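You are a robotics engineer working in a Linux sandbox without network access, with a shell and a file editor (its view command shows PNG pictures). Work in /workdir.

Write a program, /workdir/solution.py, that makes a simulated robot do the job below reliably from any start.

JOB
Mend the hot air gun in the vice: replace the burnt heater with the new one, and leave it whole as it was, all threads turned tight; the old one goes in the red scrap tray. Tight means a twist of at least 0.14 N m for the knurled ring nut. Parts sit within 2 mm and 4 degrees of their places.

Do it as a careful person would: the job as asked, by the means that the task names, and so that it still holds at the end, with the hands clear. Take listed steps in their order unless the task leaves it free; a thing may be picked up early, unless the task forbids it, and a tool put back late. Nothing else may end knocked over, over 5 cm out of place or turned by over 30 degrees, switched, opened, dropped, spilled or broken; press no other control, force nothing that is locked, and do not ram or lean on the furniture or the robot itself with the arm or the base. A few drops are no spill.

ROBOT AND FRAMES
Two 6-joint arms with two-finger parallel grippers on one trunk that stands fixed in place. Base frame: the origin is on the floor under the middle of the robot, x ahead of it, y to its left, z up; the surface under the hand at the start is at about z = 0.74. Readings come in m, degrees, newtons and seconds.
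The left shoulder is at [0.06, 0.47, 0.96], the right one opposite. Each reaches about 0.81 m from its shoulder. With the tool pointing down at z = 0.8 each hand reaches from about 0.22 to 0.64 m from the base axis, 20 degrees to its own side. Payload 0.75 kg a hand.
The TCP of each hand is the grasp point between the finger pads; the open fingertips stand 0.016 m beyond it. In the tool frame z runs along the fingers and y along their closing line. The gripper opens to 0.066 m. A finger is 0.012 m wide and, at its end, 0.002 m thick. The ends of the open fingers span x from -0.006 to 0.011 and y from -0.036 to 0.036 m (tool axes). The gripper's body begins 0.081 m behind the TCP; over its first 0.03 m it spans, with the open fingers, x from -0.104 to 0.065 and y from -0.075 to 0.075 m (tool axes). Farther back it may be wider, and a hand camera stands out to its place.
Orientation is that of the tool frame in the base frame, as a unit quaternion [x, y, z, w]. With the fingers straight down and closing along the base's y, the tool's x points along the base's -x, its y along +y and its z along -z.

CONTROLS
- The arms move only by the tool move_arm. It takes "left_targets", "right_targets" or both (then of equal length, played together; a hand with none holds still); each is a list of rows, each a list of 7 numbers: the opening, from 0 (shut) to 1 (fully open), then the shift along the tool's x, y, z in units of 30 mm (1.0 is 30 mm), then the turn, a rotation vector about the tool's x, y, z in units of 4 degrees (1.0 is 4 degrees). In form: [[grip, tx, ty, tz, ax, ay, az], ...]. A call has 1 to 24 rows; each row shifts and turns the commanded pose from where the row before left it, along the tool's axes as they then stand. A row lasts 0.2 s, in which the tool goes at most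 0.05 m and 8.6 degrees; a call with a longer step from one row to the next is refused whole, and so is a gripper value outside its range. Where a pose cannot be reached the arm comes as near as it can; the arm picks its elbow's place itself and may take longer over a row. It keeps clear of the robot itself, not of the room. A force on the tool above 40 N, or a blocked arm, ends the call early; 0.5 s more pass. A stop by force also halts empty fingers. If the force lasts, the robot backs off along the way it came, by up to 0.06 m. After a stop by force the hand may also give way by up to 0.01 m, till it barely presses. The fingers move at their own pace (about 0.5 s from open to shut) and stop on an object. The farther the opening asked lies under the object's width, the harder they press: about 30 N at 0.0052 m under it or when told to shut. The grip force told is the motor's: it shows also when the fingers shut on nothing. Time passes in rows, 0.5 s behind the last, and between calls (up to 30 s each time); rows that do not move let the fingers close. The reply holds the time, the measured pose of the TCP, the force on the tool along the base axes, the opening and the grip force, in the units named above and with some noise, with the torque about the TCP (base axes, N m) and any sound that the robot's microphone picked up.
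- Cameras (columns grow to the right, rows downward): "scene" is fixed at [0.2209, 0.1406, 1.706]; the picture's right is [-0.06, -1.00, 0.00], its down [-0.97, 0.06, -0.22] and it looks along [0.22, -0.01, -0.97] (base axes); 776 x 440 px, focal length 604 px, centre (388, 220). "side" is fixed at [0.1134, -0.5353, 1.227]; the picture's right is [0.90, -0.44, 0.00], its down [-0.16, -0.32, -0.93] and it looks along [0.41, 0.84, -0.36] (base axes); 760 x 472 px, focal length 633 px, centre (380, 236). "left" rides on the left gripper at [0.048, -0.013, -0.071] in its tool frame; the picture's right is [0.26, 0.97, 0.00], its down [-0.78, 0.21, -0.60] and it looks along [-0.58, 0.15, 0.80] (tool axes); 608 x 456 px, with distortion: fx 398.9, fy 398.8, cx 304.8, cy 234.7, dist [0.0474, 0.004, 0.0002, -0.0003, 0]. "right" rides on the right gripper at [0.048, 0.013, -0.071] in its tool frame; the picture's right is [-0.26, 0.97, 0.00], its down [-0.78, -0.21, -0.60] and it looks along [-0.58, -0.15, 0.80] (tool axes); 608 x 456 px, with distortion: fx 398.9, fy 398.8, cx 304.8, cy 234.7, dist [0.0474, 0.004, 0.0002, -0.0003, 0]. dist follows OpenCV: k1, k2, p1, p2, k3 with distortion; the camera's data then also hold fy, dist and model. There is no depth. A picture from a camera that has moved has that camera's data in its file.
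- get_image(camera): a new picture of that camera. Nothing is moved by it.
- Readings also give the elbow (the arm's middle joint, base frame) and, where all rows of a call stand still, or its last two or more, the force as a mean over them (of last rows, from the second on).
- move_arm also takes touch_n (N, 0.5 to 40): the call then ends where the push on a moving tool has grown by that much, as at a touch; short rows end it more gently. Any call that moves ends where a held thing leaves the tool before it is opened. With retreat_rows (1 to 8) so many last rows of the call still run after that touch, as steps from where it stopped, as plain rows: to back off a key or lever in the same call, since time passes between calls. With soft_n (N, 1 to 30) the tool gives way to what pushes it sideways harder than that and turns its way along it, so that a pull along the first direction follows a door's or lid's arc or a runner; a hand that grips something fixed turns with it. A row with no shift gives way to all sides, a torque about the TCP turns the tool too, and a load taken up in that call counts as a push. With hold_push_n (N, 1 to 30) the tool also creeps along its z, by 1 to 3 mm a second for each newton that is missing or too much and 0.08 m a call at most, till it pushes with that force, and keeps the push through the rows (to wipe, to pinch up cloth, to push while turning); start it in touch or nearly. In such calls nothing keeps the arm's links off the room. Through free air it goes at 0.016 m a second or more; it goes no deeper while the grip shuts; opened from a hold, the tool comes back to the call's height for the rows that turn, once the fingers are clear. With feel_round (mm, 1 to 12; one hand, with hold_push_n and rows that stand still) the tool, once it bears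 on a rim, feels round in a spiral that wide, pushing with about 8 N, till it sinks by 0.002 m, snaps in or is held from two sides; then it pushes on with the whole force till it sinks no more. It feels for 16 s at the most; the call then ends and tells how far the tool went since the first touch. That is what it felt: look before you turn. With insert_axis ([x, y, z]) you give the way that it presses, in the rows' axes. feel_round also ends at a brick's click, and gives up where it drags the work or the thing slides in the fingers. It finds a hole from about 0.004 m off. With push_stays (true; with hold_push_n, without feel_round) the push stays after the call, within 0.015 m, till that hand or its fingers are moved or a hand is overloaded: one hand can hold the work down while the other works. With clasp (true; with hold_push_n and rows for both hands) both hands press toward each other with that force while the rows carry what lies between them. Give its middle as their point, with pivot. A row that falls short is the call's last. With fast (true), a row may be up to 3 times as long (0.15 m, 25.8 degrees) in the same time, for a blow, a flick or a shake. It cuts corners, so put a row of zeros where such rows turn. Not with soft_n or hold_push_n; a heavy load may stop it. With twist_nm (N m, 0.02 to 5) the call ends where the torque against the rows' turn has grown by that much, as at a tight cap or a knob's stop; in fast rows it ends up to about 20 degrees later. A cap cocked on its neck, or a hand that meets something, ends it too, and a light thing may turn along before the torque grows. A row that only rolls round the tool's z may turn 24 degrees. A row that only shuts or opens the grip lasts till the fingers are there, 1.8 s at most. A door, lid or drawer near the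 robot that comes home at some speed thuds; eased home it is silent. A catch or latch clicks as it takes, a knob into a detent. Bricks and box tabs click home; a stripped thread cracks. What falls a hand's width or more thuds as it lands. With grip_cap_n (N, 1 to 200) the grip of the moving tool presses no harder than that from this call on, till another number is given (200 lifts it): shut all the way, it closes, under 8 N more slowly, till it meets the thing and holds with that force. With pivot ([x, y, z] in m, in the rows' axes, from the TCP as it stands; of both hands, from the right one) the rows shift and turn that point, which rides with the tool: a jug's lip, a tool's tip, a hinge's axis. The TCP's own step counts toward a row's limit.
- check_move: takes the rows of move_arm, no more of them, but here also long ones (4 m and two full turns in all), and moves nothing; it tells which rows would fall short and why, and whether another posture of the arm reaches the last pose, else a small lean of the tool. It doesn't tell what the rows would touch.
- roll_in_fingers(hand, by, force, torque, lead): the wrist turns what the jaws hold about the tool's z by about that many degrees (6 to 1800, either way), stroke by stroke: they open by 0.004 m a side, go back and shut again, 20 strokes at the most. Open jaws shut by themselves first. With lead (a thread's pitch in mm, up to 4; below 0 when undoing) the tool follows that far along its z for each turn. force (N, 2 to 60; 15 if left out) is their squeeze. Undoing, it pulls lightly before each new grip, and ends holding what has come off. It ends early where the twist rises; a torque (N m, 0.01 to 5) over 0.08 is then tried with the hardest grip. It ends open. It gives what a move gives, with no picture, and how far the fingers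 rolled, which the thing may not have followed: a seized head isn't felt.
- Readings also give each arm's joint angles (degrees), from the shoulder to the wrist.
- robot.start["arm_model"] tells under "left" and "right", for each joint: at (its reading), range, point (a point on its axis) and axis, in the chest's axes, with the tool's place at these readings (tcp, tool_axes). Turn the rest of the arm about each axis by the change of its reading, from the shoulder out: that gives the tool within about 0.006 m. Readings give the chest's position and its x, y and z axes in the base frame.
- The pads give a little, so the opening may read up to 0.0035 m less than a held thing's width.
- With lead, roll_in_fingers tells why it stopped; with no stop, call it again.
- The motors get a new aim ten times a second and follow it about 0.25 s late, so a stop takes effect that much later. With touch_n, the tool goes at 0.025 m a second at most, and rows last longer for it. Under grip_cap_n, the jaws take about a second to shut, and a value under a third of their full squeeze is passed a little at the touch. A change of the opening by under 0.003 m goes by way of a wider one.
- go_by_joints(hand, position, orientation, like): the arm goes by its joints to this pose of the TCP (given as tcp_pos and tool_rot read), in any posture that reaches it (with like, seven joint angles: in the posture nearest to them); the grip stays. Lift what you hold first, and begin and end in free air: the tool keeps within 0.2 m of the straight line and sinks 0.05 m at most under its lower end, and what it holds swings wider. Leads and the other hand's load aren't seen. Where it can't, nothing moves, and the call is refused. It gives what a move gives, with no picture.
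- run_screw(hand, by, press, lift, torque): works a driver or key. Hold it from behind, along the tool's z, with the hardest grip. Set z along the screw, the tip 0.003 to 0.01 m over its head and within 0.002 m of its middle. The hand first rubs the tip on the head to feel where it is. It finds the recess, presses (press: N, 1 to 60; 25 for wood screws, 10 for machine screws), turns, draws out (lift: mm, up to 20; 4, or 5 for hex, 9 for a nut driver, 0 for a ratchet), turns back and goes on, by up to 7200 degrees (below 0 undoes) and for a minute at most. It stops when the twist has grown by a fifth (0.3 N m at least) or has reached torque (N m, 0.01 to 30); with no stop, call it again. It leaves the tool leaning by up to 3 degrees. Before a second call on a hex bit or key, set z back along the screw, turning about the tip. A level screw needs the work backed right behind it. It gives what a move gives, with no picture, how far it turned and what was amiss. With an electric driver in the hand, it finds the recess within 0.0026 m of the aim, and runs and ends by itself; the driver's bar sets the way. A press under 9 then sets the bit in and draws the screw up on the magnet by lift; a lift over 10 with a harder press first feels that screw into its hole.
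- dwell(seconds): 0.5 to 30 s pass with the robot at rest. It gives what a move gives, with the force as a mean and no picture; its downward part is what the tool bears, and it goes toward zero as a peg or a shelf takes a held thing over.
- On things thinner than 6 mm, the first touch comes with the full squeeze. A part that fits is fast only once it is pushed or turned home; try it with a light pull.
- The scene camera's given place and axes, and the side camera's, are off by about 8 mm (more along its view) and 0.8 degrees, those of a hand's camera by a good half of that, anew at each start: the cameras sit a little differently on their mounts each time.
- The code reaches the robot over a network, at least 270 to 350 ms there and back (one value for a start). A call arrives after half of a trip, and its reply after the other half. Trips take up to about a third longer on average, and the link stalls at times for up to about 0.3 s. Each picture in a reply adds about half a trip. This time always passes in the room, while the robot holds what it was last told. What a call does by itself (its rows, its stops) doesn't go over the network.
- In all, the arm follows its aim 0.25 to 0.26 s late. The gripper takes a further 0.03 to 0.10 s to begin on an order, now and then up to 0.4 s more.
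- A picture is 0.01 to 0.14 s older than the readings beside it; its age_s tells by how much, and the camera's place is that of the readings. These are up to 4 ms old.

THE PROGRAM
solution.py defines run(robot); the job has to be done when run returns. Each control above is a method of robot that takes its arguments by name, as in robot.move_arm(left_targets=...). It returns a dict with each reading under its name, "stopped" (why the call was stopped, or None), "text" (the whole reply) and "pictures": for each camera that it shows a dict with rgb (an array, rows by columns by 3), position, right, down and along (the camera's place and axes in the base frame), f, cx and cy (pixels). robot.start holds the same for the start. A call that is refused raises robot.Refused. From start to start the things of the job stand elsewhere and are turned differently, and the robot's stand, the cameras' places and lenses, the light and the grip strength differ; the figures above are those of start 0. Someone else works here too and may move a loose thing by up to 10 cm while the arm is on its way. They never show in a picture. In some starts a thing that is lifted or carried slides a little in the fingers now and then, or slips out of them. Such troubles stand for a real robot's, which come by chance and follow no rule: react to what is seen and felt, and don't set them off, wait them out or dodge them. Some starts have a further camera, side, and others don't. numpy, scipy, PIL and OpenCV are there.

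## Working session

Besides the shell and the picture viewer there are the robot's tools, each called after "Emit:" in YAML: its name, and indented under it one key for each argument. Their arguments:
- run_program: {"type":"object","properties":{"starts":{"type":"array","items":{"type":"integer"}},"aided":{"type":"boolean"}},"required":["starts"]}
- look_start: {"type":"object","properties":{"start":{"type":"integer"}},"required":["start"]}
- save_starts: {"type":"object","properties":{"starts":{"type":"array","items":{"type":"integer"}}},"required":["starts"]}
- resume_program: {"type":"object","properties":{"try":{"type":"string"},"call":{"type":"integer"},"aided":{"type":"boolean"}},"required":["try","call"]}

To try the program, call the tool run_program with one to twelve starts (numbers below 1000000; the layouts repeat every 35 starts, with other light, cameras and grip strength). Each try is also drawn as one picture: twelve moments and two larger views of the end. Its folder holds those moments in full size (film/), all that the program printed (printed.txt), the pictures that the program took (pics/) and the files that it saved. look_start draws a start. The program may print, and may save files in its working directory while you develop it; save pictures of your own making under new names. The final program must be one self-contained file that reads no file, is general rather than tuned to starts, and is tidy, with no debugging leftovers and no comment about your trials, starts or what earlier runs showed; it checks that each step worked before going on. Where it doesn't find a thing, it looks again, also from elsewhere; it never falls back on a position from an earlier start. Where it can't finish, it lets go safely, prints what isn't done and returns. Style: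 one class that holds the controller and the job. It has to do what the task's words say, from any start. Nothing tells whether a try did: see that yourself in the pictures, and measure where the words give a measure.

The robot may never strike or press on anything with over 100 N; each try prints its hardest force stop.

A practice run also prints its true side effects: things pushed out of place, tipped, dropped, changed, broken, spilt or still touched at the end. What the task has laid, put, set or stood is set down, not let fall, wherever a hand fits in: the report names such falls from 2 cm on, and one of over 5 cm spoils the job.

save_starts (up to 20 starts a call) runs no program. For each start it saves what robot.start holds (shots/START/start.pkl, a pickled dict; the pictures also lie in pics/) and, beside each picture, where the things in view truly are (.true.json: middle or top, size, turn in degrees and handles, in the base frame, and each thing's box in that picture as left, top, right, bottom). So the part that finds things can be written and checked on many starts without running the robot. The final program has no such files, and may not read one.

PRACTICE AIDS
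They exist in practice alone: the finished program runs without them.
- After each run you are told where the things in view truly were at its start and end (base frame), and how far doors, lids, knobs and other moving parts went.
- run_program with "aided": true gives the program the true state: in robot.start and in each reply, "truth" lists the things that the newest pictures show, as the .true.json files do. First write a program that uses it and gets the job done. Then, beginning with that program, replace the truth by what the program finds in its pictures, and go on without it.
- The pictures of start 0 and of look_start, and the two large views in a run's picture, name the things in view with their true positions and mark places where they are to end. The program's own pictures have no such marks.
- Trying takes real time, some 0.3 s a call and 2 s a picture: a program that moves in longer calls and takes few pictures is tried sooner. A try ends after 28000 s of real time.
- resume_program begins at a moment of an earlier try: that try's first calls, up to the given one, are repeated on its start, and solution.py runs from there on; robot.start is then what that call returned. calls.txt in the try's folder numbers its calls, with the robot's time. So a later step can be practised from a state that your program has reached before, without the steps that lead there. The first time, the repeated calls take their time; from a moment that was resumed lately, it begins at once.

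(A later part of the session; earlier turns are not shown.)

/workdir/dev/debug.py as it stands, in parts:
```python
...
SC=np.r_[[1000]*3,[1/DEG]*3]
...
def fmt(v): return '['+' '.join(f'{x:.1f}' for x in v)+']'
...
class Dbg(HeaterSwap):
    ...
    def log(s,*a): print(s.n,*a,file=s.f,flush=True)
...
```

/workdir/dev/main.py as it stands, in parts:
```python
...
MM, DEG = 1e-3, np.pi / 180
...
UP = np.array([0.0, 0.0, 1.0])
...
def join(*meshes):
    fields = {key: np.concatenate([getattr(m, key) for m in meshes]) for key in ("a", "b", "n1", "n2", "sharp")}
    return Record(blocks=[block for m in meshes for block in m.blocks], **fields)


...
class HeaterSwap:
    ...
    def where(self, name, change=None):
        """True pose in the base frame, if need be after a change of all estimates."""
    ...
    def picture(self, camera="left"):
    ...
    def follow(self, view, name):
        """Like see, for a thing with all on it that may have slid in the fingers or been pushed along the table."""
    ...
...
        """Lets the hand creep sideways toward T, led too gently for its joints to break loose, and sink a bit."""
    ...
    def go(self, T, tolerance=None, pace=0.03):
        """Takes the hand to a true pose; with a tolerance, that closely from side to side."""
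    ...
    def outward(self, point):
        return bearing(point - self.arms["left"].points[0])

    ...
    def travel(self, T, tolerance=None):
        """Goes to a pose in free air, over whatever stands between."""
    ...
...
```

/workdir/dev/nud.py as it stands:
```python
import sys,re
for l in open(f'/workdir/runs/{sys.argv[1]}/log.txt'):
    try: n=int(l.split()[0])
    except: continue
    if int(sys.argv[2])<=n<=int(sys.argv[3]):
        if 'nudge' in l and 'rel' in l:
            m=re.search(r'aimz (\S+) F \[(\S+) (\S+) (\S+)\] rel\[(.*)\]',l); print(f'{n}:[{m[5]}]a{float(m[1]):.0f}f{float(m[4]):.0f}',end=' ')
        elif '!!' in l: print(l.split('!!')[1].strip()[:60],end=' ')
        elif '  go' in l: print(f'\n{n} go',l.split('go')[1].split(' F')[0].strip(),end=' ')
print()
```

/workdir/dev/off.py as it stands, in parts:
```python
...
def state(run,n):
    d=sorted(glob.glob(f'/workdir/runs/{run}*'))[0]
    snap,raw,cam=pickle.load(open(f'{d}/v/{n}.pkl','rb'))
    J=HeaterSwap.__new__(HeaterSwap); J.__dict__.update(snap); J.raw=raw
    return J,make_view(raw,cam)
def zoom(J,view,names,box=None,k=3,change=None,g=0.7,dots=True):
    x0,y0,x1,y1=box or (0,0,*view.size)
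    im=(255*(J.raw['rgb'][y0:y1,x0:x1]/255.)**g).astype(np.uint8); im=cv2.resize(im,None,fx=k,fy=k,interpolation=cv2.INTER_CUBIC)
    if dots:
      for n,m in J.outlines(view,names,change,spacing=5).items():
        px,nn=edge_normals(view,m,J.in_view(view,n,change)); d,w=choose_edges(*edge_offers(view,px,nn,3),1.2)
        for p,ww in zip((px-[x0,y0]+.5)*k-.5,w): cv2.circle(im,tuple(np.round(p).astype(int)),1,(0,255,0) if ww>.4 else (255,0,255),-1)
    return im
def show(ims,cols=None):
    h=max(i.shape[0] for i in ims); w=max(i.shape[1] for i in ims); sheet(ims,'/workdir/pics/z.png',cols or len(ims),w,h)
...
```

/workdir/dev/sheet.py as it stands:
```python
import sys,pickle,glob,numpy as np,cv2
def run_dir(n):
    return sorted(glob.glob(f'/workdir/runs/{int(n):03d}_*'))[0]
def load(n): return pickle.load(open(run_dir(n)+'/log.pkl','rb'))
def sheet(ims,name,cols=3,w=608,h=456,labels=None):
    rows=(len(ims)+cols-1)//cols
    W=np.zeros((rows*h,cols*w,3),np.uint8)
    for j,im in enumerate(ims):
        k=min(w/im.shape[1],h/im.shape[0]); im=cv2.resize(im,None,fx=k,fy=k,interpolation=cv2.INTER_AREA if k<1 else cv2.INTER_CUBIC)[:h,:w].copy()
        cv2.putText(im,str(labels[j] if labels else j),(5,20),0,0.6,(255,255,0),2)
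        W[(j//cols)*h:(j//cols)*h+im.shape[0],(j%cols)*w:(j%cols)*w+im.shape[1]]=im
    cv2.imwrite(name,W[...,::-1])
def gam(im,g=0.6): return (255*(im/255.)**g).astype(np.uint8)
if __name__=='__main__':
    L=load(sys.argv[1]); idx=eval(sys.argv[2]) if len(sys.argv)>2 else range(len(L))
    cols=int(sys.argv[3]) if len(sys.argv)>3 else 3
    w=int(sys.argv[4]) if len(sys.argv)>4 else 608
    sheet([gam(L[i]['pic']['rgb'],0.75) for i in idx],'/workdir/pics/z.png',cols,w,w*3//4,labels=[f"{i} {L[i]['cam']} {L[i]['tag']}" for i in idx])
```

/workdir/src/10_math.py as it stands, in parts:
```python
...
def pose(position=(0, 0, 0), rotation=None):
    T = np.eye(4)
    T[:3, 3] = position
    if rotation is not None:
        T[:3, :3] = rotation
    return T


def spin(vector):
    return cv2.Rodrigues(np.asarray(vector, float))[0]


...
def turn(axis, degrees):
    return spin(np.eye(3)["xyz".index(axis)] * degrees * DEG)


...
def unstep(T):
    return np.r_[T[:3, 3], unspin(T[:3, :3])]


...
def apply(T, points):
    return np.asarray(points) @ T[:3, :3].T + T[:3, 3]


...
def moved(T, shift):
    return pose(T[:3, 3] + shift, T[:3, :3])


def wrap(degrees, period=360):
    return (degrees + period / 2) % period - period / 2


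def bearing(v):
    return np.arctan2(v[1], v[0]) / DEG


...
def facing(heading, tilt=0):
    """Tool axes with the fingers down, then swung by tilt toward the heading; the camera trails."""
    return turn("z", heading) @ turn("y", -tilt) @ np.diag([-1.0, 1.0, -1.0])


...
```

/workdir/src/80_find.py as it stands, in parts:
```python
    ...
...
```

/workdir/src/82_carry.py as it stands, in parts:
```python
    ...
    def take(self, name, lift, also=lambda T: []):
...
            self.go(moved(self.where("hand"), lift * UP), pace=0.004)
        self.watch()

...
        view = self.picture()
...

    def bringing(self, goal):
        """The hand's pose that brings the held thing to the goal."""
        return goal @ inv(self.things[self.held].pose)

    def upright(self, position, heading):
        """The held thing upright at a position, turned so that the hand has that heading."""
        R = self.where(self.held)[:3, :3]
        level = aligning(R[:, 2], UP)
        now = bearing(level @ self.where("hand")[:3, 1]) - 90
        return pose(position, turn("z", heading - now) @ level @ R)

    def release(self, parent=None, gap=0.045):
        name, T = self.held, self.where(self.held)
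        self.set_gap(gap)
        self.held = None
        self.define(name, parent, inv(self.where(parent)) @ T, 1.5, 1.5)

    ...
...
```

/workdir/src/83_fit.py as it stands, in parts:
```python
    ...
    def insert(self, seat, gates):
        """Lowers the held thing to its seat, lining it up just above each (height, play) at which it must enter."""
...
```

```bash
        return forward(self.arms["left"], self.q)[0][2, 3] - self.aims["left"][2, 3]

    def loaded(self, q, depth):
        """An aim so far below the posture q that bears on shoulder and elbow alone, and so leaves the wrist straight."""
        arm, share = self.arms["left"], np.array([0, 1, 0.5 * (depth > 0), 0, 0, 0])
        return forward(arm, q - share * depth / (forward(arm, q)[1][2] @ share))[0]

    def nudge(self, T, sink=0.0, most=0.008):
        """Lets the hand creep sideways toward T, led too gently for its joints to break loose, and sink a bit."""
        arm, start = self.arms["left"], self.aims["left"]
        q, here = self.need_posture(T), forward(arm, self.q)[0][:3, 3]
        target = forward(arm, q)[0]
        off = (target[:3, 3] - here) * [1, 1, 0]
        self.trim = np.clip(self.trim + 0.2 * np.clip(off, -1.5 * MM, 1.5 * MM), -2 * MM, 2 * MM)
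        aim = moved(target, np.clip(2 * off, -CREEP, CREEP) + self.trim)
        aim[2, 3] = here[2] - max(sink, -2 * MM)
        near = backward(arm, aim, q)
        depth = np.clip(self.load() + sink, -0.025, most) - max(sink, -2 * MM)
        change = unstep(inv(start) @ self.loaded(q if near is None else near, depth))
        self.play([start @ step(change * min(k / 5, 1)) for k in range(1, 11)])

    def go(self, T, tolerance=None, pace=0.03):
        """Takes the hand to a true pose; with a tolerance, that closely from side to side."""
        off = unstep(inv(self.where("hand")) @ T)
        if not (tolerance and np.linalg.norm(off * [1, 1, 1, 0.1, 0.1, 0.1]) < 2.5 * MM):
            self.drive(self.need_posture(T), pace)
        for _ in range(5 if tolerance else 0):
            off = T[:3, 3] - self.where("hand")[:3, 3]
            if np.linalg.norm(off * [1, 1, 0.4]) < tolerance:
                break
            self.nudge(T, -0.7 * off[2])

    def set_gap(self, metres, **options):
        self.opening = min(metres / 0.066, 1.0)
        self.play([self.aims["left"]], **options)
E
cat > src/71_plan.py <<'E'
    def carried(self, name):
        return self.held is not None and name in self.family(self.held)

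    def obstacles(self, spare=()):
        return np.vstack([(0, 0, 0, 0)] + [np.c_[apply(self.where(name), balls[:, :3]), balls[:, 3]]
                                           for name, balls in BALLS.items()
                                           if name in self.things and name not in spare and not self.carried(name)])

    def clearance(self, poses, spare=()):
        """Least room between the hand with its load, at any of these poses, and the table or a thing."""
        balls, half = self.obstacles(spare), self.gap() / 2
        boxes = np.r_[GRIPPER, [((-0.025, -half - 0.035, -0.081), (0.03, half + 0.035, -0.03)),
                                ((-0.012, -half - 0.012, -0.03), (0.015, half + 0.012, -0.005)),
                                ((-0.004, -half - 0.005, -0.005), (0.011, half + 0.005, 0.016))]]
        load = [(apply(inv(self.where("hand")) @ self.where(name), own[:, :3]), own[:, 3])
                for name, own in BALLS.items() if name in self.things and self.carried(name)]
        room = 1.0
        for T in poses:
            centres = apply(inv(T), balls[:, :3])[:, None]
            outside = np.linalg.norm(centres - np.clip(centres, boxes[:, 0], boxes[:, 1]), axis=2)
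            lowest = T[2, 3] + (boxes * T[2, :3]).min(1).sum(1)
            room = min(room, (outside - balls[:, 3:]).min(), lowest.min() - TABLE)
            for points, radii in load:
                room = min(room, (np.linalg.norm(centres - points, axis=2) - radii - balls[:, 3:]).min())
        return room

    def outward(self, point):
        return bearing(point - self.arms["left"].points[0])

    def reachable(self, T, bend=20):
        return self.posture(T, bend) is not None

    def drawn_in(self, T):
        """The pose, shifted toward the shoulder as far as it takes to reach it."""
        inward = -turn("z", self.outward(T[:3, 3]))[:, 0]
        tried = (moved(T, inward * distance) for distance in np.arange(0, 0.3, 0.01))
        return next((near for near in tried if self.reachable(near, 15)), T)

    def travel(self, T, tolerance=None):
        """Goes to a pose in free air, over whatever stands between."""
        here = self.where("hand")
        wanted = min(0.02, 0.8 * self.clearance([here, T]))
        best, best_room = [T], -1.0
        for level in np.r_[0, max(here[2, 3], T[2, 3]) + np.arange(0, 0.2, 0.02)]:
            stops = [self.drawn_in(moved(end, UP * (level - end[2, 3]))) for end in (here, T) if level > end[2, 3]] + [T]
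            room = self.clearance([pose(a[:3, 3] + share * (b[:3, 3] - a[:3, 3]),
                                        a[:3, :3] @ spin(share * unspin(a[:3, :3].T @ b[:3, :3])))
                                   for a, b in zip([here] + stops, stops) for share in np.linspace(0.1, 1, 16)])
            if room > best_room and all(self.reachable(stop, 5) for stop in stops):
                best, best_room = stops, room
            if best_room >= wanted:
                break
        for stop in best:
            self.go(stop, tolerance if stop is T else None)

    def awkwardness(self, poses, spare=()):
        """A cost for poses with a stretched elbow, a straight wrist or little room; infinite if one cannot be taken."""
        postures = [self.posture(T, 12) for T in poses]
        if any(q is None for q in postures):
            return np.inf
        elbow, wrist = np.min(postures, 0)[[2, 4]] / DEG
        room = self.clearance(poses, spare) / MM
        return 0.6 * max(50 - elbow, 0) + 0.6 * max(25 - wrist, 0) + 2 * max(14 - room, 0) if room > 3 else np.inf
E
python3 - <<'E'
p='/workdir/src/10_math.py'; s=open(p).read()
s=s.replace('from types import SimpleNamespace as Record\n','import re\nfrom types import SimpleNamespace as Record\n'); open(p,'w').write(s)
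p='/workdir/src/30_models.py'; s=open(p).read()
s=s.replace('''             lambda on, around: on[0] / on[1] > 1.4 * around[0] / around[1])}''','''             lambda on, around: on[0] / on[1] > 1.4 * around[0] / around[1]),
    "tube": ([(0, 0, 5), (0, 0, 8)], [(0, 0, z) for z in range(30, 70, 5)], lambda nut, tube: nut.sum() < tube.sum())}''')
open(p,'w').write(s)
E
cat > src/80_find.py <<'E'
    # ------------------------------------------------------------ finding the things

    def vantage(self, point, distance):
        """A clear hand pose from which its camera sees the point between the fingers, from that far or more."""
        R = facing(self.outward(point))
        for farther in np.arange(0, 0.2, 0.02):
            eye = apply(self.mount, (distance + farther) * unit(np.array([0.05, -0.1, 1])))
            T = self.drawn_in(pose(point - R @ eye, R))
            if self.clearance([T]) > 0.02:
                break
        return T

    def outlooks(self):
        """Cameras and hand poses that between them show the whole work area."""
        yield "scene", pose((0.3, 0.47, 1.0), facing(0))
        yield "scene", pose((0.25, 0.62, 1.05), facing(35))
        for y in (0.15, -0.03, 0.33):
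            yield "left", self.vantage(np.array([0.44, y, TABLE]), 0.42)

    def discover(self, *names):
        """Searches from one outlook after another until all the named things have shown."""
        for camera, T in self.outlooks():
            self.travel(T)
            view = self.picture(camera)
            names = [name for name in names if not self.search(view, name)]
            if not names:
                return
        raise RuntimeError(f"the {TITLES[names[0]]} was not found")

    def locate(self, name):
        """Looks from near by at a thing on the table, and around for it if it has been moved."""
        for attempt in range(4):
            spot = self.where(name)[:3, 3]
            self.travel(self.vantage(spot + 0.03 * UP, 0.22))
            if self.follow(self.picture(), name):
                return
            self.travel(self.vantage(spot, 0.38))
            if attempt > 1 or not self.search(self.picture(), name, spot[:2, None] + [-0.13, 0.13]):
                self.discover(name)
        raise RuntimeError(f"the {TITLES[name]} was not found")

    def confirm(self, name):
        """Takes a new look at a thing, with what it stands on."""
        if not any(self.follow(self.picture(), self.root(name)) for _ in range(2)):
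            raise RuntimeError(f"the {TITLES[name]} is not where it was")

    def survey(self):
        """Finds the things, and learns from them and the fingers how the hand and its camera truly stand."""
        self.drive(self.solve(pose((0.27, -0.35, 1.05), facing(0)), "right"), side="right")
        self.discover("vice", "stand", "tray")
        self.define("tube", "vice", pose((0, 0, TUBE_SEAT)), 0.4, 0.3)
        self.define("nut", "vice", pose((0, 0, NUT_SEAT)), (0.3, 0.3, 0.7), 0.3)
        self.define("new", "stand", pose((0, 0, STAND_SEAT)), 0.4, (0.5, 0.5, 2))
        self.travel(self.vantage(apply(self.where("vice"), (0, 0, 0.05)), 0.3))
        for gap in (0.014, 0.035, 0.066):
            self.set_gap(gap)
            self.see(self.picture(), "finger a", "finger b")
        self.confirm("vice")
        self.travel(self.vantage(apply(self.where("vice"), (0, 0, 0.07)), 0.18))
        self.confirm("vice")
        self.surveyed = True
E
cat > src/81_nut.py <<'E'
    # ------------------------------------------------------------ the ring nut

    def nut_pose(self, wrist=0):
        """Fingertips on the upper half of the nut, with the last joint at about that angle."""
        point = apply(self.where("nut"), (0, 0, NUT_HEIGHT + 0.0085))
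        for tilt in range(12):
            T = pose(point, facing(self.outward(point), tilt) @ turn("z", -wrist))
            if self.reachable(T, 14):
                return T
        raise RuntimeError("the ring nut is out of reach")

    def roll(self, degrees, pace=20, rest=0, **options):
        """Turns the hand about its own axis; above 0 is anticlockwise from above."""
        n = int(abs(degrees) / pace) + 1
        return self.play([self.aims["left"] @ pose(rotation=turn("z", -degrees * min(k / n, 1)))
                          for k in range(1, n + rest + 1)], **options)

    def wrist(self):
        return self.q[5] / DEG

    def off_centre(self):
        return np.linalg.norm((self.where("hand") - self.nut_pose())[:2, 3])

    def reach_nut(self):
        T = self.nut_pose()
        self.set_gap(0.066)
        self.travel(self.drawn_in(moved(T, 0.05 * T[:3, 0] + 0.03 * UP)))
        self.confirm("vice")
        self.go(moved(self.nut_pose(), 0.008 * UP), pace=0.01)
        self.confirm("vice")
        self.go(self.nut_pose(), pace=0.005)

    def unwind(self, wrist):
        """Opens and rolls the hand around the nut."""
        self.set_gap(0.054)
        if self.off_centre() > 4 * MM:
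            self.go(self.nut_pose(self.wrist()), 2 * MM, pace=0.005)
        self.roll(wrist - self.wrist())

    def pinch_nut(self, wrist, force):
        self.unwind(wrist)
        self.see(self.picture(), *self.family("vice"))
        self.go(self.nut_pose(wrist), 1.5 * MM, pace=0.005)
        self.set_gap(0, grip_cap_n=force)
        if not 0.031 < self.gap() < 0.038:
            raise RuntimeError("the fingers did not close on the ring nut")

    def advance_nut(self, degrees):
        nut = self.things["nut"]
        nut.pose[2, 3] = np.clip(nut.pose[2, 3] + PITCH * degrees / 360, NUT_SEAT, NUT_FREE)
        self.loosen("nut", (0, 0, 0.4), 0)

    def comes_up(self):
        """Pulls lightly, notes whether the hand rose, and goes back."""
        start, q = self.where("hand"), self.q
        self.drive(self.need_posture(moved(start, 0.008 * UP)), pace=0.002)
        rise = self.where("hand")[2, 3] - start[2, 3]
        self.drive(q, pace=0.002)
        return rise > 0.005

    def undo_nut(self):
        self.reach_nut()
        self.nut = "stuck"
        for stroke in range(8):
            self.pinch_nut(-160, 25 if stroke else 200)
            self.roll(320)
            self.advance_nut(320)
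            if stroke >= 3 and self.comes_up():
                self.nut = "free"
                self.unwind(0)
                return
        raise RuntimeError("the ring nut did not come off its thread")

    def screw_down(self):
        """One stroke of tightening, in small steps wherever the nut resists. Tells whether it got tight."""
        easy, hard = 4, 0
        while self.wrist() > -150:
            if easy >= 4:
                easy *= self.roll(max(-160 - self.wrist(), -180), pace=8, twist_nm=0.1)
                continue
            self.roll(-3, pace=2, rest=3)
            twist = self.state["left_wrist_torque"][2]
            easy = easy + 1 if twist < 0.11 else 0
            hard += twist > 0.2
            if twist > TIGHT or hard > 15 or hard > 2 and self.off_centre() > 4 * MM:
                return True
        return False

    def tighten_nut(self):
        self.reach_nut()
        for _ in range(8):
            self.pinch_nut(160, 8 if self.nut == "free" else 200)
            self.nut = "started"
            tight = self.screw_down()
            self.advance_nut(self.wrist() - 160)
            if tight:
                break
        self.unwind(0)
        self.loosen("nut", (0, 0, 1.5), 0)
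        self.confirm("vice")
        self.back_off()
        self.confirm("vice")
        if not tight or self.things["nut"].pose[2, 3] > NUT_SEAT + 1.8 * MM:
            self.nut = "stuck"
            raise RuntimeError("the ring nut did not draw down tight")
        self.nut = "tight"
E
cat > src/82_carry.py <<'E'
    # ------------------------------------------------------------ taking and setting down

    def grip_pose(self, name, R):
        point = apply(self.where(name), (0, 0, GRIP_HEIGHT[name]))
        return pose(point - R @ PAD, R)

    def choose_grip(self, name, lift, also):
        """The best way to hold an upright thing, there and at the poses that also gives for it."""
        out, best, least = self.outward(self.where(name)[:3, 3]), None, np.inf
        for cost, swing, tilt in sorted((tilt + abs(swing) / 4, swing, tilt)
                                        for swing in range(-60, 61, 10) for tilt in range(0, 61, 4)):
            if cost < least:
                T = self.grip_pose(name, facing(out + swing, tilt))
                poses = [T, moved(T, lift * UP), moved(T, -0.04 * T[:3, 2])] + also(T)
                cost += self.awkwardness(poses, self.family(name) + ["old", "new"] * (name == "tube"))
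                if cost < least:
                    best, least = T[:3, :3], cost
        if best is None:
            raise RuntimeError(f"there is no way to reach the {TITLES[name]}")
        return best

    def grasp(self, name, lift=0.0, also=lambda T: []):
        self.set_gap(0.05)
        R = self.choose_grip(name, lift, also)
        self.travel(self.drawn_in(moved(self.grip_pose(name, R), -0.05 * R[:, 2])))
        spot = self.where(name)
        self.confirm(name)
        if np.linalg.norm(unstep(inv(spot) @ self.where(name))[:3]) > 0.012:
            raise RuntimeError(f"the {TITLES[name]} has been moved")
        self.go(self.grip_pose(name, R), pace=0.01)
        self.confirm(name)
        self.go(self.grip_pose(name, R), 1 * MM, pace=0.004)
        self.set_gap(0, grip_cap_n=30)
        if abs(self.gap() - WIDTH[name]) > 0.003:
            raise RuntimeError(f"the fingers did not close on the {TITLES[name]}")
        held = inv(self.where("hand")) @ self.where(name)
        held[1, 3] = 0
        self.define(name, "hand", held, 1.2, 2)
        self.held = name
        if name == "tube":
            self.define("nut", "tube", pose((0, 0, NUT_SEAT - TUBE_SEAT)), 0.4, 0.5)

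    def take(self, name, lift, also=lambda T: []):
        if self.held != name:
            if self.root(name) != "vice":
                self.locate(self.root(name))
            self.grasp(name, lift, also)
            self.go(moved(self.where("hand"), lift * UP), pace=0.004)
        self.watch()

    def watch(self, *others):
        """Looks at the held thing, and at others that should be in view."""
        if self.gap() < WIDTH[self.held] - 0.005:
            raise RuntimeError(f"the {TITLES[self.held]} has slipped out")
        view = self.picture()
        self.follow(view, self.held)
        return [self.follow(view, name) for name in others]

    def bringing(self, goal):
        """The hand's pose that brings the held thing to the goal."""
        return goal @ inv(self.things[self.held].pose)

    def upright(self, position, heading):
        """The held thing upright at a position, turned so that the hand has that heading."""
        R = self.where(self.held)[:3, :3]
        level = aligning(R[:, 2], UP)
        now = bearing(level @ self.where("hand")[:3, 1]) - 90
        return pose(position, turn("z", heading - now) @ level @ R)

    def release(self, parent=None, gap=0.045):
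        name, T = self.held, self.where(self.held)
        self.set_gap(gap)
        self.held = None
        self.define(name, parent, inv(self.where(parent)) @ T, 1.5, 1.5)

    def back_off(self):
        hand = self.where("hand")
        self.go(self.drawn_in(moved(hand, -0.05 * hand[:3, 2])), pace=0.012)

    def free_spot(self):
        """A place on the mat before the vice that is well away from everything."""
        balls = self.obstacles()
        spots = apply(self.where("vice"), np.array(grid((-130, -110), range(-40, 201, 20), 0)) * MM)
        room = (np.linalg.norm(spots[:, None, :2] - balls[:, :2], axis=2) - balls[:, 3]).min(1)
        reach = np.linalg.norm((spots - self.arms["left"].points[0])[:, :2], axis=1)
        return spots[np.argmax(np.minimum(room, 0.065) - 0.1 * abs(reach - 0.4))]

    def park_tube(self):
        if self.on_gun("nut"):
            self.define("nut", "tube", inv(self.where("tube")) @ self.where("nut"), 0.5, 1)
        self.take("tube", 0.075)
        if not self.scrapped:
            self.define("old", "vice", pose((0, 0, HEATER_SEAT)), 0.5, (1, 1, 3))
        spot = self.free_spot()
        self.travel(self.bringing(self.upright(spot + 0.03 * UP, self.outward(spot))))
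        self.watch()
        self.go(self.bringing(self.upright(spot - 0.002 * UP, self.outward(spot))), pace=0.004)
        self.release()
        self.define("tube", None, pose((*self.where("tube")[:2, 3], TABLE)), (2, 2, 0.3), 0.5)
        self.define("nut", "tube", np.eye(4), 0.4, 0.5)
        self.follow(self.picture(), "tube")
        self.go(moved(self.where("hand"), 0.07 * UP), pace=0.015)

    def tray_pose(self):
        """The hand's pose that leans the held heater into the tray, with its plug on the bottom."""
        tray, options = self.where("tray"), []
        for quarter, lean in ((quarter, lean) for quarter in range(4) for lean in (54, 50, 45, 40)):
            heading = bearing(tray[:3, 0]) + 90 * quarter
            way = turn("z", heading)
            goal = self.upright(apply(tray, (0, 0, 0.007)) + (0.015, 0.03)[quarter % 2] * way[:, 0], heading)
            goal[:3, :3] = spin(-lean * DEG * way[:, 1]) @ goal[:3, :3]
            T = self.bringing(goal)
            cost = self.awkwardness([T, moved(T, 0.05 * UP)], ["tray"]) + abs(wrap(heading - self.outward(T[:3, 3]))) / 9
            options.append((cost + 2 * abs(lean - 50) + 10 * (1 - quarter % 2), T))
        return min(options, key=lambda option: option[0])[1]

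    def scrap_old(self):
        self.take("old", 0.03)
        self.travel(moved(self.tray_pose(), 0.05 * UP))
        if not self.watch("tray")[0]:
            self.locate("tray")
            self.travel(moved(self.tray_pose(), 0.05 * UP))
        self.go(self.tray_pose(), pace=0.006)
        if not self.watch("tray")[0]:
            raise RuntimeError("the scrap tray is not where it was")
        self.release(gap=0.035)
        del self.things["old"]
        self.scrapped = True
        self.go(moved(self.where("hand"), 0.06 * UP), pace=0.015)
        self.picture()
E
cat > src/83_fit.py <<'E'
    # ------------------------------------------------------------ putting together

    def guide(self, seat, height, tolerance, stride, most=0.008):
        """Steers the held thing over its seat by the camera as it sinks to a height. Tells whether it got there."""
        lowest, idle = np.inf, 0
        while True:
            self.watch("vice")
            off = self.where(self.held)[:3, 3] - seat()[:3, 3]
            above, aside = off[2] - height, np.linalg.norm(off[:2])
            if above < lowest - 0.5 * MM:
                lowest, idle = above, 0
            if idle > 4 or above < 1.2 * MM and aside < tolerance * (1 + idle / 6):
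                return above < 1.2 * MM
            idle += 1
            self.nudge(moved(self.bringing(seat()), off[2] * UP), np.clip(above, 0, stride), most)

    def insert(self, seat, gates):
        """Lowers the held thing to its seat, lining it up just above each (height, play) at which it must enter."""
        self.travel(self.bringing(moved(seat(), (gates[0][0] + 0.025) * UP)))
        self.watch("vice")
        self.go(self.bringing(moved(seat(), (gates[0][0] + 0.01) * UP)), pace=0.004)
        for height, play in gates:
            self.guide(seat, height + 0.003, play, 0.007)
            idling = self.load()
            for dither in np.array([(0, 0, 0), (0, 0, 0), (1, 0, 0), (-1, 0, 0), (0, 1, 0), (0, -1, 0)]) * 0.8 * MM:
                def aside():
                    return moved(seat(), dither)
                if self.load() > idling:
                    hand = self.where("hand")
                    self.nudge(hand, idling - 0.003 - self.load())
                    self.guide(aside, height + 0.003, play, 0)
                if self.guide(aside, height - 0.006 if height > 0.02 else 0, 0.003, 0.003, idling + 0.012):
                    break
            else:
                raise RuntimeError(f"the {TITLES[self.held]} did not go into its seat")

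    def press(self, depths, until=lambda: False):
        """Pushes straight down, harder step by step, and lets up again."""
        q, idling = self.q, min(self.load(), 0)
        for depth in depths:
            self.play([self.loaded(q, idling + depth - less) for less in (0.003, 0, 0, 0)])
            if until():
                break
        self.play([self.loaded(self.q, idling + less) for less in (0.006, 0.003, 0)])

    def socket_pose(self, R, height=0.0):
        """Where the heater belongs, turned the way that is nearest to R."""
        seat = self.where("vice") @ pose((0, 0, HEATER_SEAT + height))
        return seat if seat[:3, 0] @ R[:, 0] > 0 else seat @ pose(rotation=turn("z", 180))

    def fit_new(self):
        def at_socket(T):
            start = self.where("new")
            return [self.socket_pose(start[:3, :3], height) @ inv(start) @ T for height in (0, 0.035)]

        if self.on_gun("new"):
            self.grasp("new")
        else:
            self.take("new", 0.03, at_socket)
            R = self.where("new")[:3, :3]
            self.insert(lambda: self.socket_pose(R), [(0.007, 0.55 * MM)])
        steep = self.where("hand")[2, 2] < -0.9
        if not self.snapped:
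            self.press(np.arange(0.01, 0.032 if steep else 0.016, 0.004), lambda: self.snapped)
        self.release("vice")
        self.follow(self.picture(), "vice")
        self.back_off()

    def over_gun(self, T, height):
        """The hand's pose over the gun, facing outward, if it holds the tube as it would at T."""
        seat, tube = apply(self.where("vice"), (0, 0, TUBE_SEAT + height)), self.where("tube")
        R = turn("z", self.outward(seat) - bearing(T[:3, 1]) + 90)
        return pose(seat, R @ tube[:3, :3]) @ inv(tube) @ T

    def refit_tube(self):
        self.take("tube", 0.03, lambda T: [self.over_gun(T, height) for height in (0, 0.09)])
        R = self.upright(np.zeros(3), self.outward(self.where("vice")[:3, 3]))[:3, :3]
        self.insert(lambda: pose(apply(self.where("vice"), (0, 0, TUBE_SEAT)), R),
                    [(0.0625, 1.2 * MM), (0.0085, 0.7 * MM)])
        self.press([0.01])
        self.release("vice")
        self.define("nut", "vice", pose((0, 0, NUT_FREE)), (0.4, 0.4, 1.5), 1)
        self.follow(self.picture(), "vice")
E
cat > src/84_main.py <<'E'
    # ------------------------------------------------------------ the course of the job

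    def next_step(self):
        if not self.surveyed:
            return self.survey
        if self.on_gun("tube") and (self.nut == "stuck" or self.nut != "free" and not self.snapped):
            return self.undo_nut
        if not self.snapped:
            if self.on_gun("tube") or self.held == "tube":
                return self.park_tube
            return self.fit_new if self.scrapped else self.scrap_old
        if not self.on_gun("tube"):
            return self.refit_tube
        return None if self.nut == "tight" else self.tighten_nut

    def get_clear(self):
        """Takes the hand out of whatever went wrong."""
        if self.held and self.gap() < WIDTH[self.held] - 0.005:
            raise SystemExit("lost")
        if not self.held:
            self.set_gap(0.055)
        self.go(self.drawn_in(moved(self.where("hand"), (0.07 if self.held == "tube" else 0.04) * UP)), pace=0.006)

    def withdraw(self):
        self.set_gap(0.066)
        self.travel(pose((0.3, 0.35, 1.03), facing(-20)))

    def work(self):
        troubles = []
        for _ in range(30):
            step_ = self.next_step()
            if step_ is None or len(troubles) > 6:
                break
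            try:
                step_()
            except RuntimeError as trouble:
                troubles.append(trouble)
                print(f"Trouble: {trouble}")
                self.get_clear()
        self.withdraw()
        print("Done." if self.next_step() is None else "Not done.")
E
rm src/80_job.py
python3 - <<'E'
p='/workdir/dev/debug.py'; s=open(p).read()
a=s.index('def play(robot')
s=s[:a]+'''    def follow(s,view,name):
        s.fits=[]; ok=super().follow(view,name); fs=s.fits; del s.fits
        names=s.family(name); f=fs[-1] if fs[-1].score>fs[0].score+0.04 else fs[0]
        s.draw(view,names,None if ok else getattr(f,'change',None),not ok)
        s.log('fol','OK' if ok else 'FAIL','/'.join(f'{g.score:.2f}' for g in fs),'WIDE' if f is not fs[0] else '',f'n{getattr(f,"count",0)} s{getattr(f,"strain",0):.0f}',' '.join(f'{n}:{v:.2f}' for n,v in f.scores.items()),
              'D'+fmt(s.offsets/DEG),s.terr(names),'H'+fmt(unstep(pose(rotation=np.diag([-1.,1,-1]))@s.things[s.held].pose)[:3]*1000) if s.held in names else '')
        s.__dict__.pop('lastfit',0); return ok
    def roll(s,degrees,pace=20,**k):
        r=super().roll(degrees,pace,**k)
        if pace<20: s.log(f'    roll {degrees:.0f} w{s.wrist():.1f} tq',s.state['left_wrist_torque'][2],f'off {s.off_centre()*1000:.1f} z{(s.where("hand")[2,3]-.74)*1000:.1f} gap',s.gap())
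        return r
    def press(s,*a,**k):
        z=s.where('hand')[:3,3]; n=len(s.moves); super().press(*a,**k)
        s.log('  press',[(round((m[3]['left_tcp_pos'][2]-m[2]['left'][2,3])*1000),m[3]['left_wrist_force'][2]) for m in s.moves[n:]],fmt((s.where('hand')[:3,3]-z)*1000),s.snapped)
    def next_step(s):
        f=super().next_step(); s.check(f.__name__ if f else 'end'); return f
    def get_clear(s):
        s.log('TROUBLE',traceback.format_exc().strip().split('\\n')[-1]); super().get_clear()
def play(robot,resume=None,steps=None,cls=Dbg):
    J=cls(robot)
    if resume:
        import glob
        J.restore(glob.glob(f'/workdir/runs/{resume[0]}/{resume[1]}.pkl')[0])
    try:
        if steps:
            for f in steps: f(J)
        else: J.work()
    except BaseException:
        J.log(traceback.format_exc()); print(traceback.format_exc()[-300:])
        try: J.picture(); J.picture('scene')
        except Exception: pass
    pickle.dump((J.moves,J.drives,J.arms['left']),open('moves.pkl','wb'))
    return J
'''
s=s.replace("open(f'ck_{name}.pkl','wb')","open(f'ck_{s.n}.pkl','wb')")
s=s.replace("s.lastfit=f=super().fit(view,names,**k); return f","s.lastfit=f=super().fit(view,names,**k); s.__dict__.get('fits',[]).append(f); return f")
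s=s.replace(""",'' if r else 'STOP'); return r""","); return r")
s=s.replace("""                if r['stopped'] or e: o.log('  !!',r['stopped'],e)
""","""                if r['stopped'] or e: o.log('  !!',r['stopped'],e)
            if n=='get_image' and 'heard' in r['text']: o.log('  !! img',[l for l in r['text'].split('\\n') if 'heard' in l])
""")
open(p,'w').write(s)
E
python3 dev/build.py; cd dev; python3 -c "import debug"; cd ..; printf "import sys; sys.path.insert(0,'/workdir/dev')\nfrom debug import *\ndef run(robot): play(robot)\n" > solution.py; grep -n "get_image" runs/021_start0/calls.txt | head -2
```

```text
3:3 7.2 s get_image
6:6 19.7 s get_image
```

```bash
cd /workdir; python3 - <<'E'
import re
def sub(p,a,b,n=1):
    p='/workdir/src/'+p; s=open(p).read(); assert a in s,(p,a); open(p,'w').write(s.replace(a,b))
sub('80_find.py','''        yield "scene", pose((0.25, 0.62, 1.05), facing(35))\n''','')
sub('83_fit.py','''lining it up just above each (height, play) at which it must enter."""''','''through gates (height, play, height once it is in)."""''')
sub('83_fit.py','for height, play in gates:','for height, play, inside in gates:')
sub('83_fit.py','height - 0.006 if height > 0.02 else 0, 0.003','inside, 0.003')
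sub('83_fit.py','[(0.007, 0.55 * MM)]','[(0.007, 0.55 * MM, 0.0015)]')
sub('83_fit.py','[(0.0625, 1.2 * MM), (0.0085, 0.7 * MM)]','[(0.0625, 1.2 * MM, 0.056), (0.0085, 0.7 * MM, 0)]')
sub('83_fit.py','''                    hand = self.where("hand")
                    self.nudge(hand, idling''','''                    self.nudge(self.where("hand"), idling''')
for f in ('50_class.py','81_nut.py','84_main.py'):
    p='/workdir/src/'+f; s=open(p).read(); open(p,'w').write(re.sub(r'self\.nut\b(?!_)','self.thread',s))
p='/workdir/src/82_carry.py'; s=open(p).read(); a=s.index('    def tray_pose')
s=s[:a]+'''    def tray_pose(self, quarter, lean, height=0.0):
        """The hand's pose that leans the held heater along an axis of the tray, with its plug over the bottom."""
        tray = self.where("tray")
        heading = bearing(tray[:3, 0]) + 90 * quarter
        way = turn("z", heading)
        goal = self.upright(apply(tray, (0, 0, 0.007 + height)) + (0.015, 0.03)[quarter % 2] * way[:, 0], heading)
        goal[:3, :3] = spin(-lean * DEG * way[:, 1]) @ goal[:3, :3]
        return self.bringing(goal)

    def tray_cost(self, way):
        poses = [self.tray_pose(*way, height) for height in (0, 0.05)]
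        swing = wrap(bearing(poses[0][:3, 2]) - self.outward(poses[0][:3, 3]))
        return self.awkwardness(poses, ["tray"]) + abs(swing) / 9 + 2 * abs(way[1] - 50) + 15 * (1 - way[0] % 2)

    def scrap_old(self):
        if self.held == "old":
            self.locate("tray")
        self.take("old", 0.03)
        way = min(((quarter, lean) for quarter in range(4) for lean in (50, 45, 40, 35)), key=self.tray_cost)
        self.travel(self.tray_pose(*way, 0.05))
        for height in (0.02, 0):
            if not self.watch("tray")[0]:
                raise RuntimeError("the scrap tray is not where it was")
            self.go(self.tray_pose(*way, height), pace=0.006)
        self.picture()
        self.release(gap=0.035)
        del self.things["old"]
        self.scrapped = True
        self.go(moved(self.where("hand"), 0.06 * UP), pace=0.015)
        self.picture()
'''
open(p,'w').write(s)
E
python3 dev/build.py; cat > /tmp/f1.py <<'E'
import sys,time; sys.path.insert(0,'/workdir/dev')
from off import *
import re
class K(HeaterSwap):
    def fit(s,*a,**k):
        f=super().fit(*a,**k); s.fs.append(f); return f
for st in (0,4,8,14,24):
    run=f'021_start{st}'; seen=set(); out=[]
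    L=open(f'/workdir/runs/{run}/log.txt').read().split('\n'); stop=[int(l.split()[0]) for l in L if '===== exp' in l][0]
    last={}
    for l in L:
        m=re.match(r'(\d+) see (\w+) \S+ n\d+ s\d+ (\w+):',l)
        if not m or int(m[1])>stop or m[3]=='finger': continue
        n=int(m[1]); name=m[3]
        J,v=state(run,n); J.__class__=K
        if name=='vice' or (name==J.held and n-last.get(name,-99)<12): continue
        last[name]=n
        J.fs=[]; ok=J.follow(v,name); a=[f.score for f in J.fs]
        J,v=state(run,n); J.__class__=K; J.fs=[]
        T=J.things[name].pose
        J.things[name].pose=moved(T,T[:3,:3]@[0,0,0.007]) if name==J.held else pose(T[:3,3]+[0.035,0.04,0],T[:3,:3]@turn('z',15))
        J.follow(v,name); b=[f.score for f in J.fs]
        out.append(f"{n}{name}{'*'*(name==J.held)} {a[0]:.2f}/{a[1]:.2f}|{b[0]:.2f}/{b[1]:.2f}")
    print(st,'; '.join(out))
E
time python3 /tmp/f1.py
```

```text
0 10tray 0.75/0.76|0.33/0.39; 57tube* 0.70/0.71|0.43/0.42; 63tube 0.71/0.70|0.30/0.31; 74old* 0.69/0.70|0.52/0.54; 77tray 0.80/0.81|0.37/0.28; 87stand 0.70/0.70|0.31/0.34; 90stand 0.71/0.72|0.12/0.18; 92stand 0.77/0.78|0.13/0.19; 97new* 0.65/0.63|0.50/0.63; 110new* 0.66/0.66|0.37/0.65; 122new* 0.64/0.65|0.37/0.65; 134new* 0.63/0.67|0.36/0.65; 147new* 0.66/0.69|0.36/0.68; 159new* 0.62/0.67|0.37/0.66; 168tube 0.69/0.69|0.20/0.38; 170tube 0.72/0.72|0.13/0.26; 182tube* 0.71/0.71|0.44/0.51; 195tube* 0.71/0.72|0.35/0.54; 208tube* 0.72/0.72|0.33/0.46; 220tube* 0.72/0.72|0.34/0.72; 233tube* 0.50/0.59|0.38/0.61
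4 10tray 0.76/0.76|0.44/0.39; 55tube* 0.69/0.69|0.43/0.43; 61tube 0.70/0.70|0.20/0.30; 70old* 0.70/0.70|0.48/0.69; 73tray 0.79/0.80|0.36/0.27; 83stand 0.76/0.77|0.26/0.27; 86stand 0.78/0.79|0.08/0.20; 88stand 0.76/0.76|0.07/0.13; 99new* 0.69/0.68|0.47/0.68; 111new* 0.66/0.66|0.36/0.66; 128tube 0.65/0.65|0.19/0.45; 130tube 0.70/0.71|0.15/0.30; 143tube* 0.69/0.70|0.34/0.45; 156tube* 0.70/0.70|0.36/0.43; 168tube* 0.69/0.69|0.33/0.61; 181tube* 0.49/0.68|0.26/0.68
8 10tray 0.57/0.53|0.44/0.43; 57tube* 0.73/0.72|0.51/0.53; 63tube 0.72/0.72|0.32/0.46; 73old* 0.72/0.72|0.54/0.56; 76tray 0.81/0.81|0.44/0.40; 84stand 0.74/0.74|0.33/0.34; 87stand 0.79/0.79|0.26/0.27; 89stand 0.75/0.75|0.24/0.26; 101new* 0.69/0.68|0.53/0.55; 114new* 0.70/0.70|0.45/0.70; 126new* 0.71/0.71|0.43/0.70; 139new* 0.69/0.70|0.45/0.69; 149tube 0.71/0.71|0.35/0.39; 151tube 0.73/0.73|0.33/0.37; 164tube* 0.71/0.71|0.46/0.48; 177tube* 0.73/0.73|0.40/0.54; 190tube* 0.70/0.71|0.43/0.64
14 10tray 0.79/0.79|0.46/0.44; 65tube* 0.70/0.70|0.48/0.55; 72tube 0.73/0.73|0.35/0.42; 86old* 0.71/0.72|0.54/0.56; 89tray 0.81/0.81|0.45/0.39; 98stand 0.75/0.75|0.37/0.36; 101stand 0.74/0.74|0.14/0.26; 103stand 0.78/0.78|0.22/0.23; 110new* 0.69/0.70|0.50/0.70; 123new* 0.71/0.70|0.48/0.70; 135new* 0.70/0.69|0.48/0.69; 147new* 0.70/0.68|0.48/0.69; 165tube 0.71/0.71|0.25/0.39; 167tube 0.76/0.75|0.20/0.35; 180tube* 0.70/0.70|0.47/0.54; 192tube* 0.52/0.64|0.45/0.51; 204tube* 0.52/0.63|0.44/0.60; 216tube* 0.52/0.59|0.41/0.50; 228tube* 0.55/0.66|0.43/0.54; 240tube* 0.51/0.51|0.43/0.50; 253tube* 0.49/0.57|0.45/0.56; 265tube* 0.63/0.73|0.38/0.54; 277tube* 0.57/0.73|0.39/0.72; 289tube* 0.59/0.72|0.41/0.72; 302tube* 0.60/0.71|0.43/0.54; 314tube* 0.61/0.71|0.39/0.55; 326tube* 0.56/0.71|0.39/0.56; 338tube* 0.57/0.71|0.39/0.56
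24 10tray 0.78/0.79|0.33/0.34; 58tube* 0.70/0.70|0.43/0.45; 64tube 0.72/0.72|0.30/0.38; 75old* 0.68/0.67|0.45/0.67; 78tray 0.80/0.80|0.36/0.41; 86stand 0.77/0.78|0.32/0.31; 89stand 0.79/0.79|0.18/0.21; 91stand 0.78/0.78|0.09/0.17; 95new* 0.69/0.68|0.50/0.53; 108new* 0.60/0.64|0.39/0.63; 120new* 0.57/0.61|0.39/0.61; 132new* 0.56/0.64|0.37/0.63; 144tube 0.71/0.70|0.31/0.62; 146tube 0.73/0.73|0.12/0.27; 158tube* 0.70/0.71|0.38/0.50; 171tube* 0.45/0.72|0.32/0.61; 183tube* 0.45/0.72|0.33/0.63; 195tube* 0.48/0.72|0.32/0.71; 208tube* 0.54/0.72|0.31/0.70
real	1m57.502s
user	3m7.028s
sys	0m3.195s
```

```bash
cd /workdir; cat > /tmp/f2.py <<'E'
import sys,time; sys.path.insert(0,'/workdir/dev')
from off import *
ims=[]
for run,ns in (('021_start24',(162,164,166,168,171,183,208)),('021_start14',(180,184,188,190,192,204,277,338)),('021_start4',(170,174,178,181))):
  for n in ns:
    try: J,v=state(run,n)
    except Exception: continue
    H0=J.things['tube'].pose.copy(); a=J.fit(v,['tube','nut']).score
    if n in(171,192): ims.append(zoom(J,v,['tube','nut'],(200,130,480,400),2))
    J.follow(v,'tube'); d=unstep(J.things['tube'].pose@inv(H0)); rel=inv(J.where('vice'))@J.where('tube')
    print(run,n,f'{a:.2f}',f"{J.fit(v,['tube','nut']).score:.2f}",'change in hand',fmt(d*SC),'rel',fmt(unstep(rel)[:3]*1000),'axis',fmt(rel[:2,2]/DEG))
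    if n in(171,192): ims.append(zoom(J,v,['tube','nut'],(200,130,480,400),2))
show(ims)
E
python3 /tmp/f2.py; python3 dev/nud.py 021_start24 150 215 | cut -c1-700
```

```text
021_start24 171 0.45 0.72 change in hand [0.6 -0.0 -0.3 -0.0 -2.3 0.6] rel [0.0 0.2 124.4] axis [-0.4 0.6]
021_start24 183 0.45 0.72 change in hand [0.6 -0.0 -0.3 0.0 -2.3 0.6] rel [1.4 -0.1 118.6] axis [-0.9 0.8]
021_start24 208 0.54 0.71 change in hand [1.2 -0.1 -0.5 0.1 -1.7 0.3] rel [0.3 -0.2 115.1] axis [-0.4 0.7]
021_start14 180 0.70 0.70 change in hand [-0.0 -0.0 0.0 0.0 -0.0 0.2] rel [-1.1 0.4 159.6] axis [1.0 -0.7]
021_start14 184 0.55 0.72 change in hand [0.2 0.0 -0.0 0.0 -1.5 -0.3] rel [-0.8 0.3 140.4] axis [0.2 -0.0]
021_start14 188 0.51 0.72 change in hand [0.4 -0.0 -0.1 0.0 -1.9 -0.3] rel [-0.8 0.1 126.3] axis [-0.1 0.3]
021_start14 190 0.52 0.63 change in hand [0.8 -0.1 -0.0 0.1 -1.0 -1.4] rel [-2.0 0.6 119.6] axis [0.7 -0.1]
021_start14 192 0.52 0.65 change in hand [0.8 -0.1 -0.1 0.1 -1.3 -1.4] rel [-1.6 0.5 120.3] axis [0.4 0.0]
021_start14 204 0.52 0.64 change in hand [0.9 -0.1 -0.3 0.0 -1.3 -1.1] rel [-2.9 0.8 119.5] axis [0.2 0.0]
021_start14 277 0.57 0.73 change in hand [-0.3 0.1 -0.5 0.1 -1.1 -1.1] rel [-0.4 -0.6 120.0] axis [-0.4 0.8]
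021_start14 338 0.57 0.71 change in hand [-0.5 0.0 -0.2 0.1 -1.9 -1.1] rel [1.0 -1.1 120.4] axis [-0.5 1.6]
021_start4 170 0.69 0.70 change in hand [0.0 -0.0 0.0 -0.0 0.0 0.0] rel [0.3 -1.0 133.8] axis [-0.5 0.3]
021_start4 174 0.69 0.69 change in hand [0.0 -0.0 0.0 -0.0 0.0 0.0] rel [-0.3 -0.6 124.3] axis [-0.2 0.0]
021_start4 178 0.44 0.71 change in hand [-0.2 -0.1 0.0 -0.2 1.5 1.1] rel [-0.8 0.4 117.4] axis [0.5 -0.9]
021_start4 181 0.49 0.69 change in hand [-0.2 -0.1 -0.1 -0.2 1.4 -0.2] rel [-0.7 -0.1 116.1] axis [0.4 -0.7]

150 go [396.9 234.6 979.4] h-36 t5 err [-1.8 2.2 -0.6] 0.1 4s 
151 go [504.7 103.5 979.4] h-39 t5 err [1.2 2.1 -3.8] 0.6 4s 
153 go [504.7 103.5 967.4] h-39 t5 err [1.0 1.5 -6.1] 0.4 3s 155:[-0.3 1.2 174.3]a4f-4 157:[-0.1 0.9 174.7]a3f-3 159:[0.0 0.6 174.1]a2f4 162:[-0.7 -0.2 154.5]a15f2 164:[-1.9 0.9 142.6]a20f1 166:[-1.3 1.3 140.3]a15f2 168:[0.1 -0.2 139.9]a9f2 170:[-1.4 0.9 124.3]a17f1 172:[-1.3 1.0 123.9]a13f-0 174:[-0.8 0.8 121.3]a11f2 176:[-1.0 1.2 117.7]a13f2 178:[-1.3 1.0 117.9]a12f-1 180:[-1.3 0.8 118.6]a12f-4 182:[-0.2 0.8 118.5]a12f-0 184:[-1.0 1.2 116.5]a14f1 186:[-1.3 1.0 118.3]a12f-4 188:[-0.8 1.1 119.0]a11f0 190:[-1.1 1.0 118.4]a12f3 192:[-1.2 0.9 118.8]a11f-3 194:[-1.1 0.6 119.1]a11f-1 196:[-1.3 1.0 119.8]a10f-1 198:[-0.9 0.5 121.1]a9f-5 200:[-0.9 0.8 117.3]a11f-1 202:[-0.8 0.5 118.9]a10f-3 205:[-1
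```

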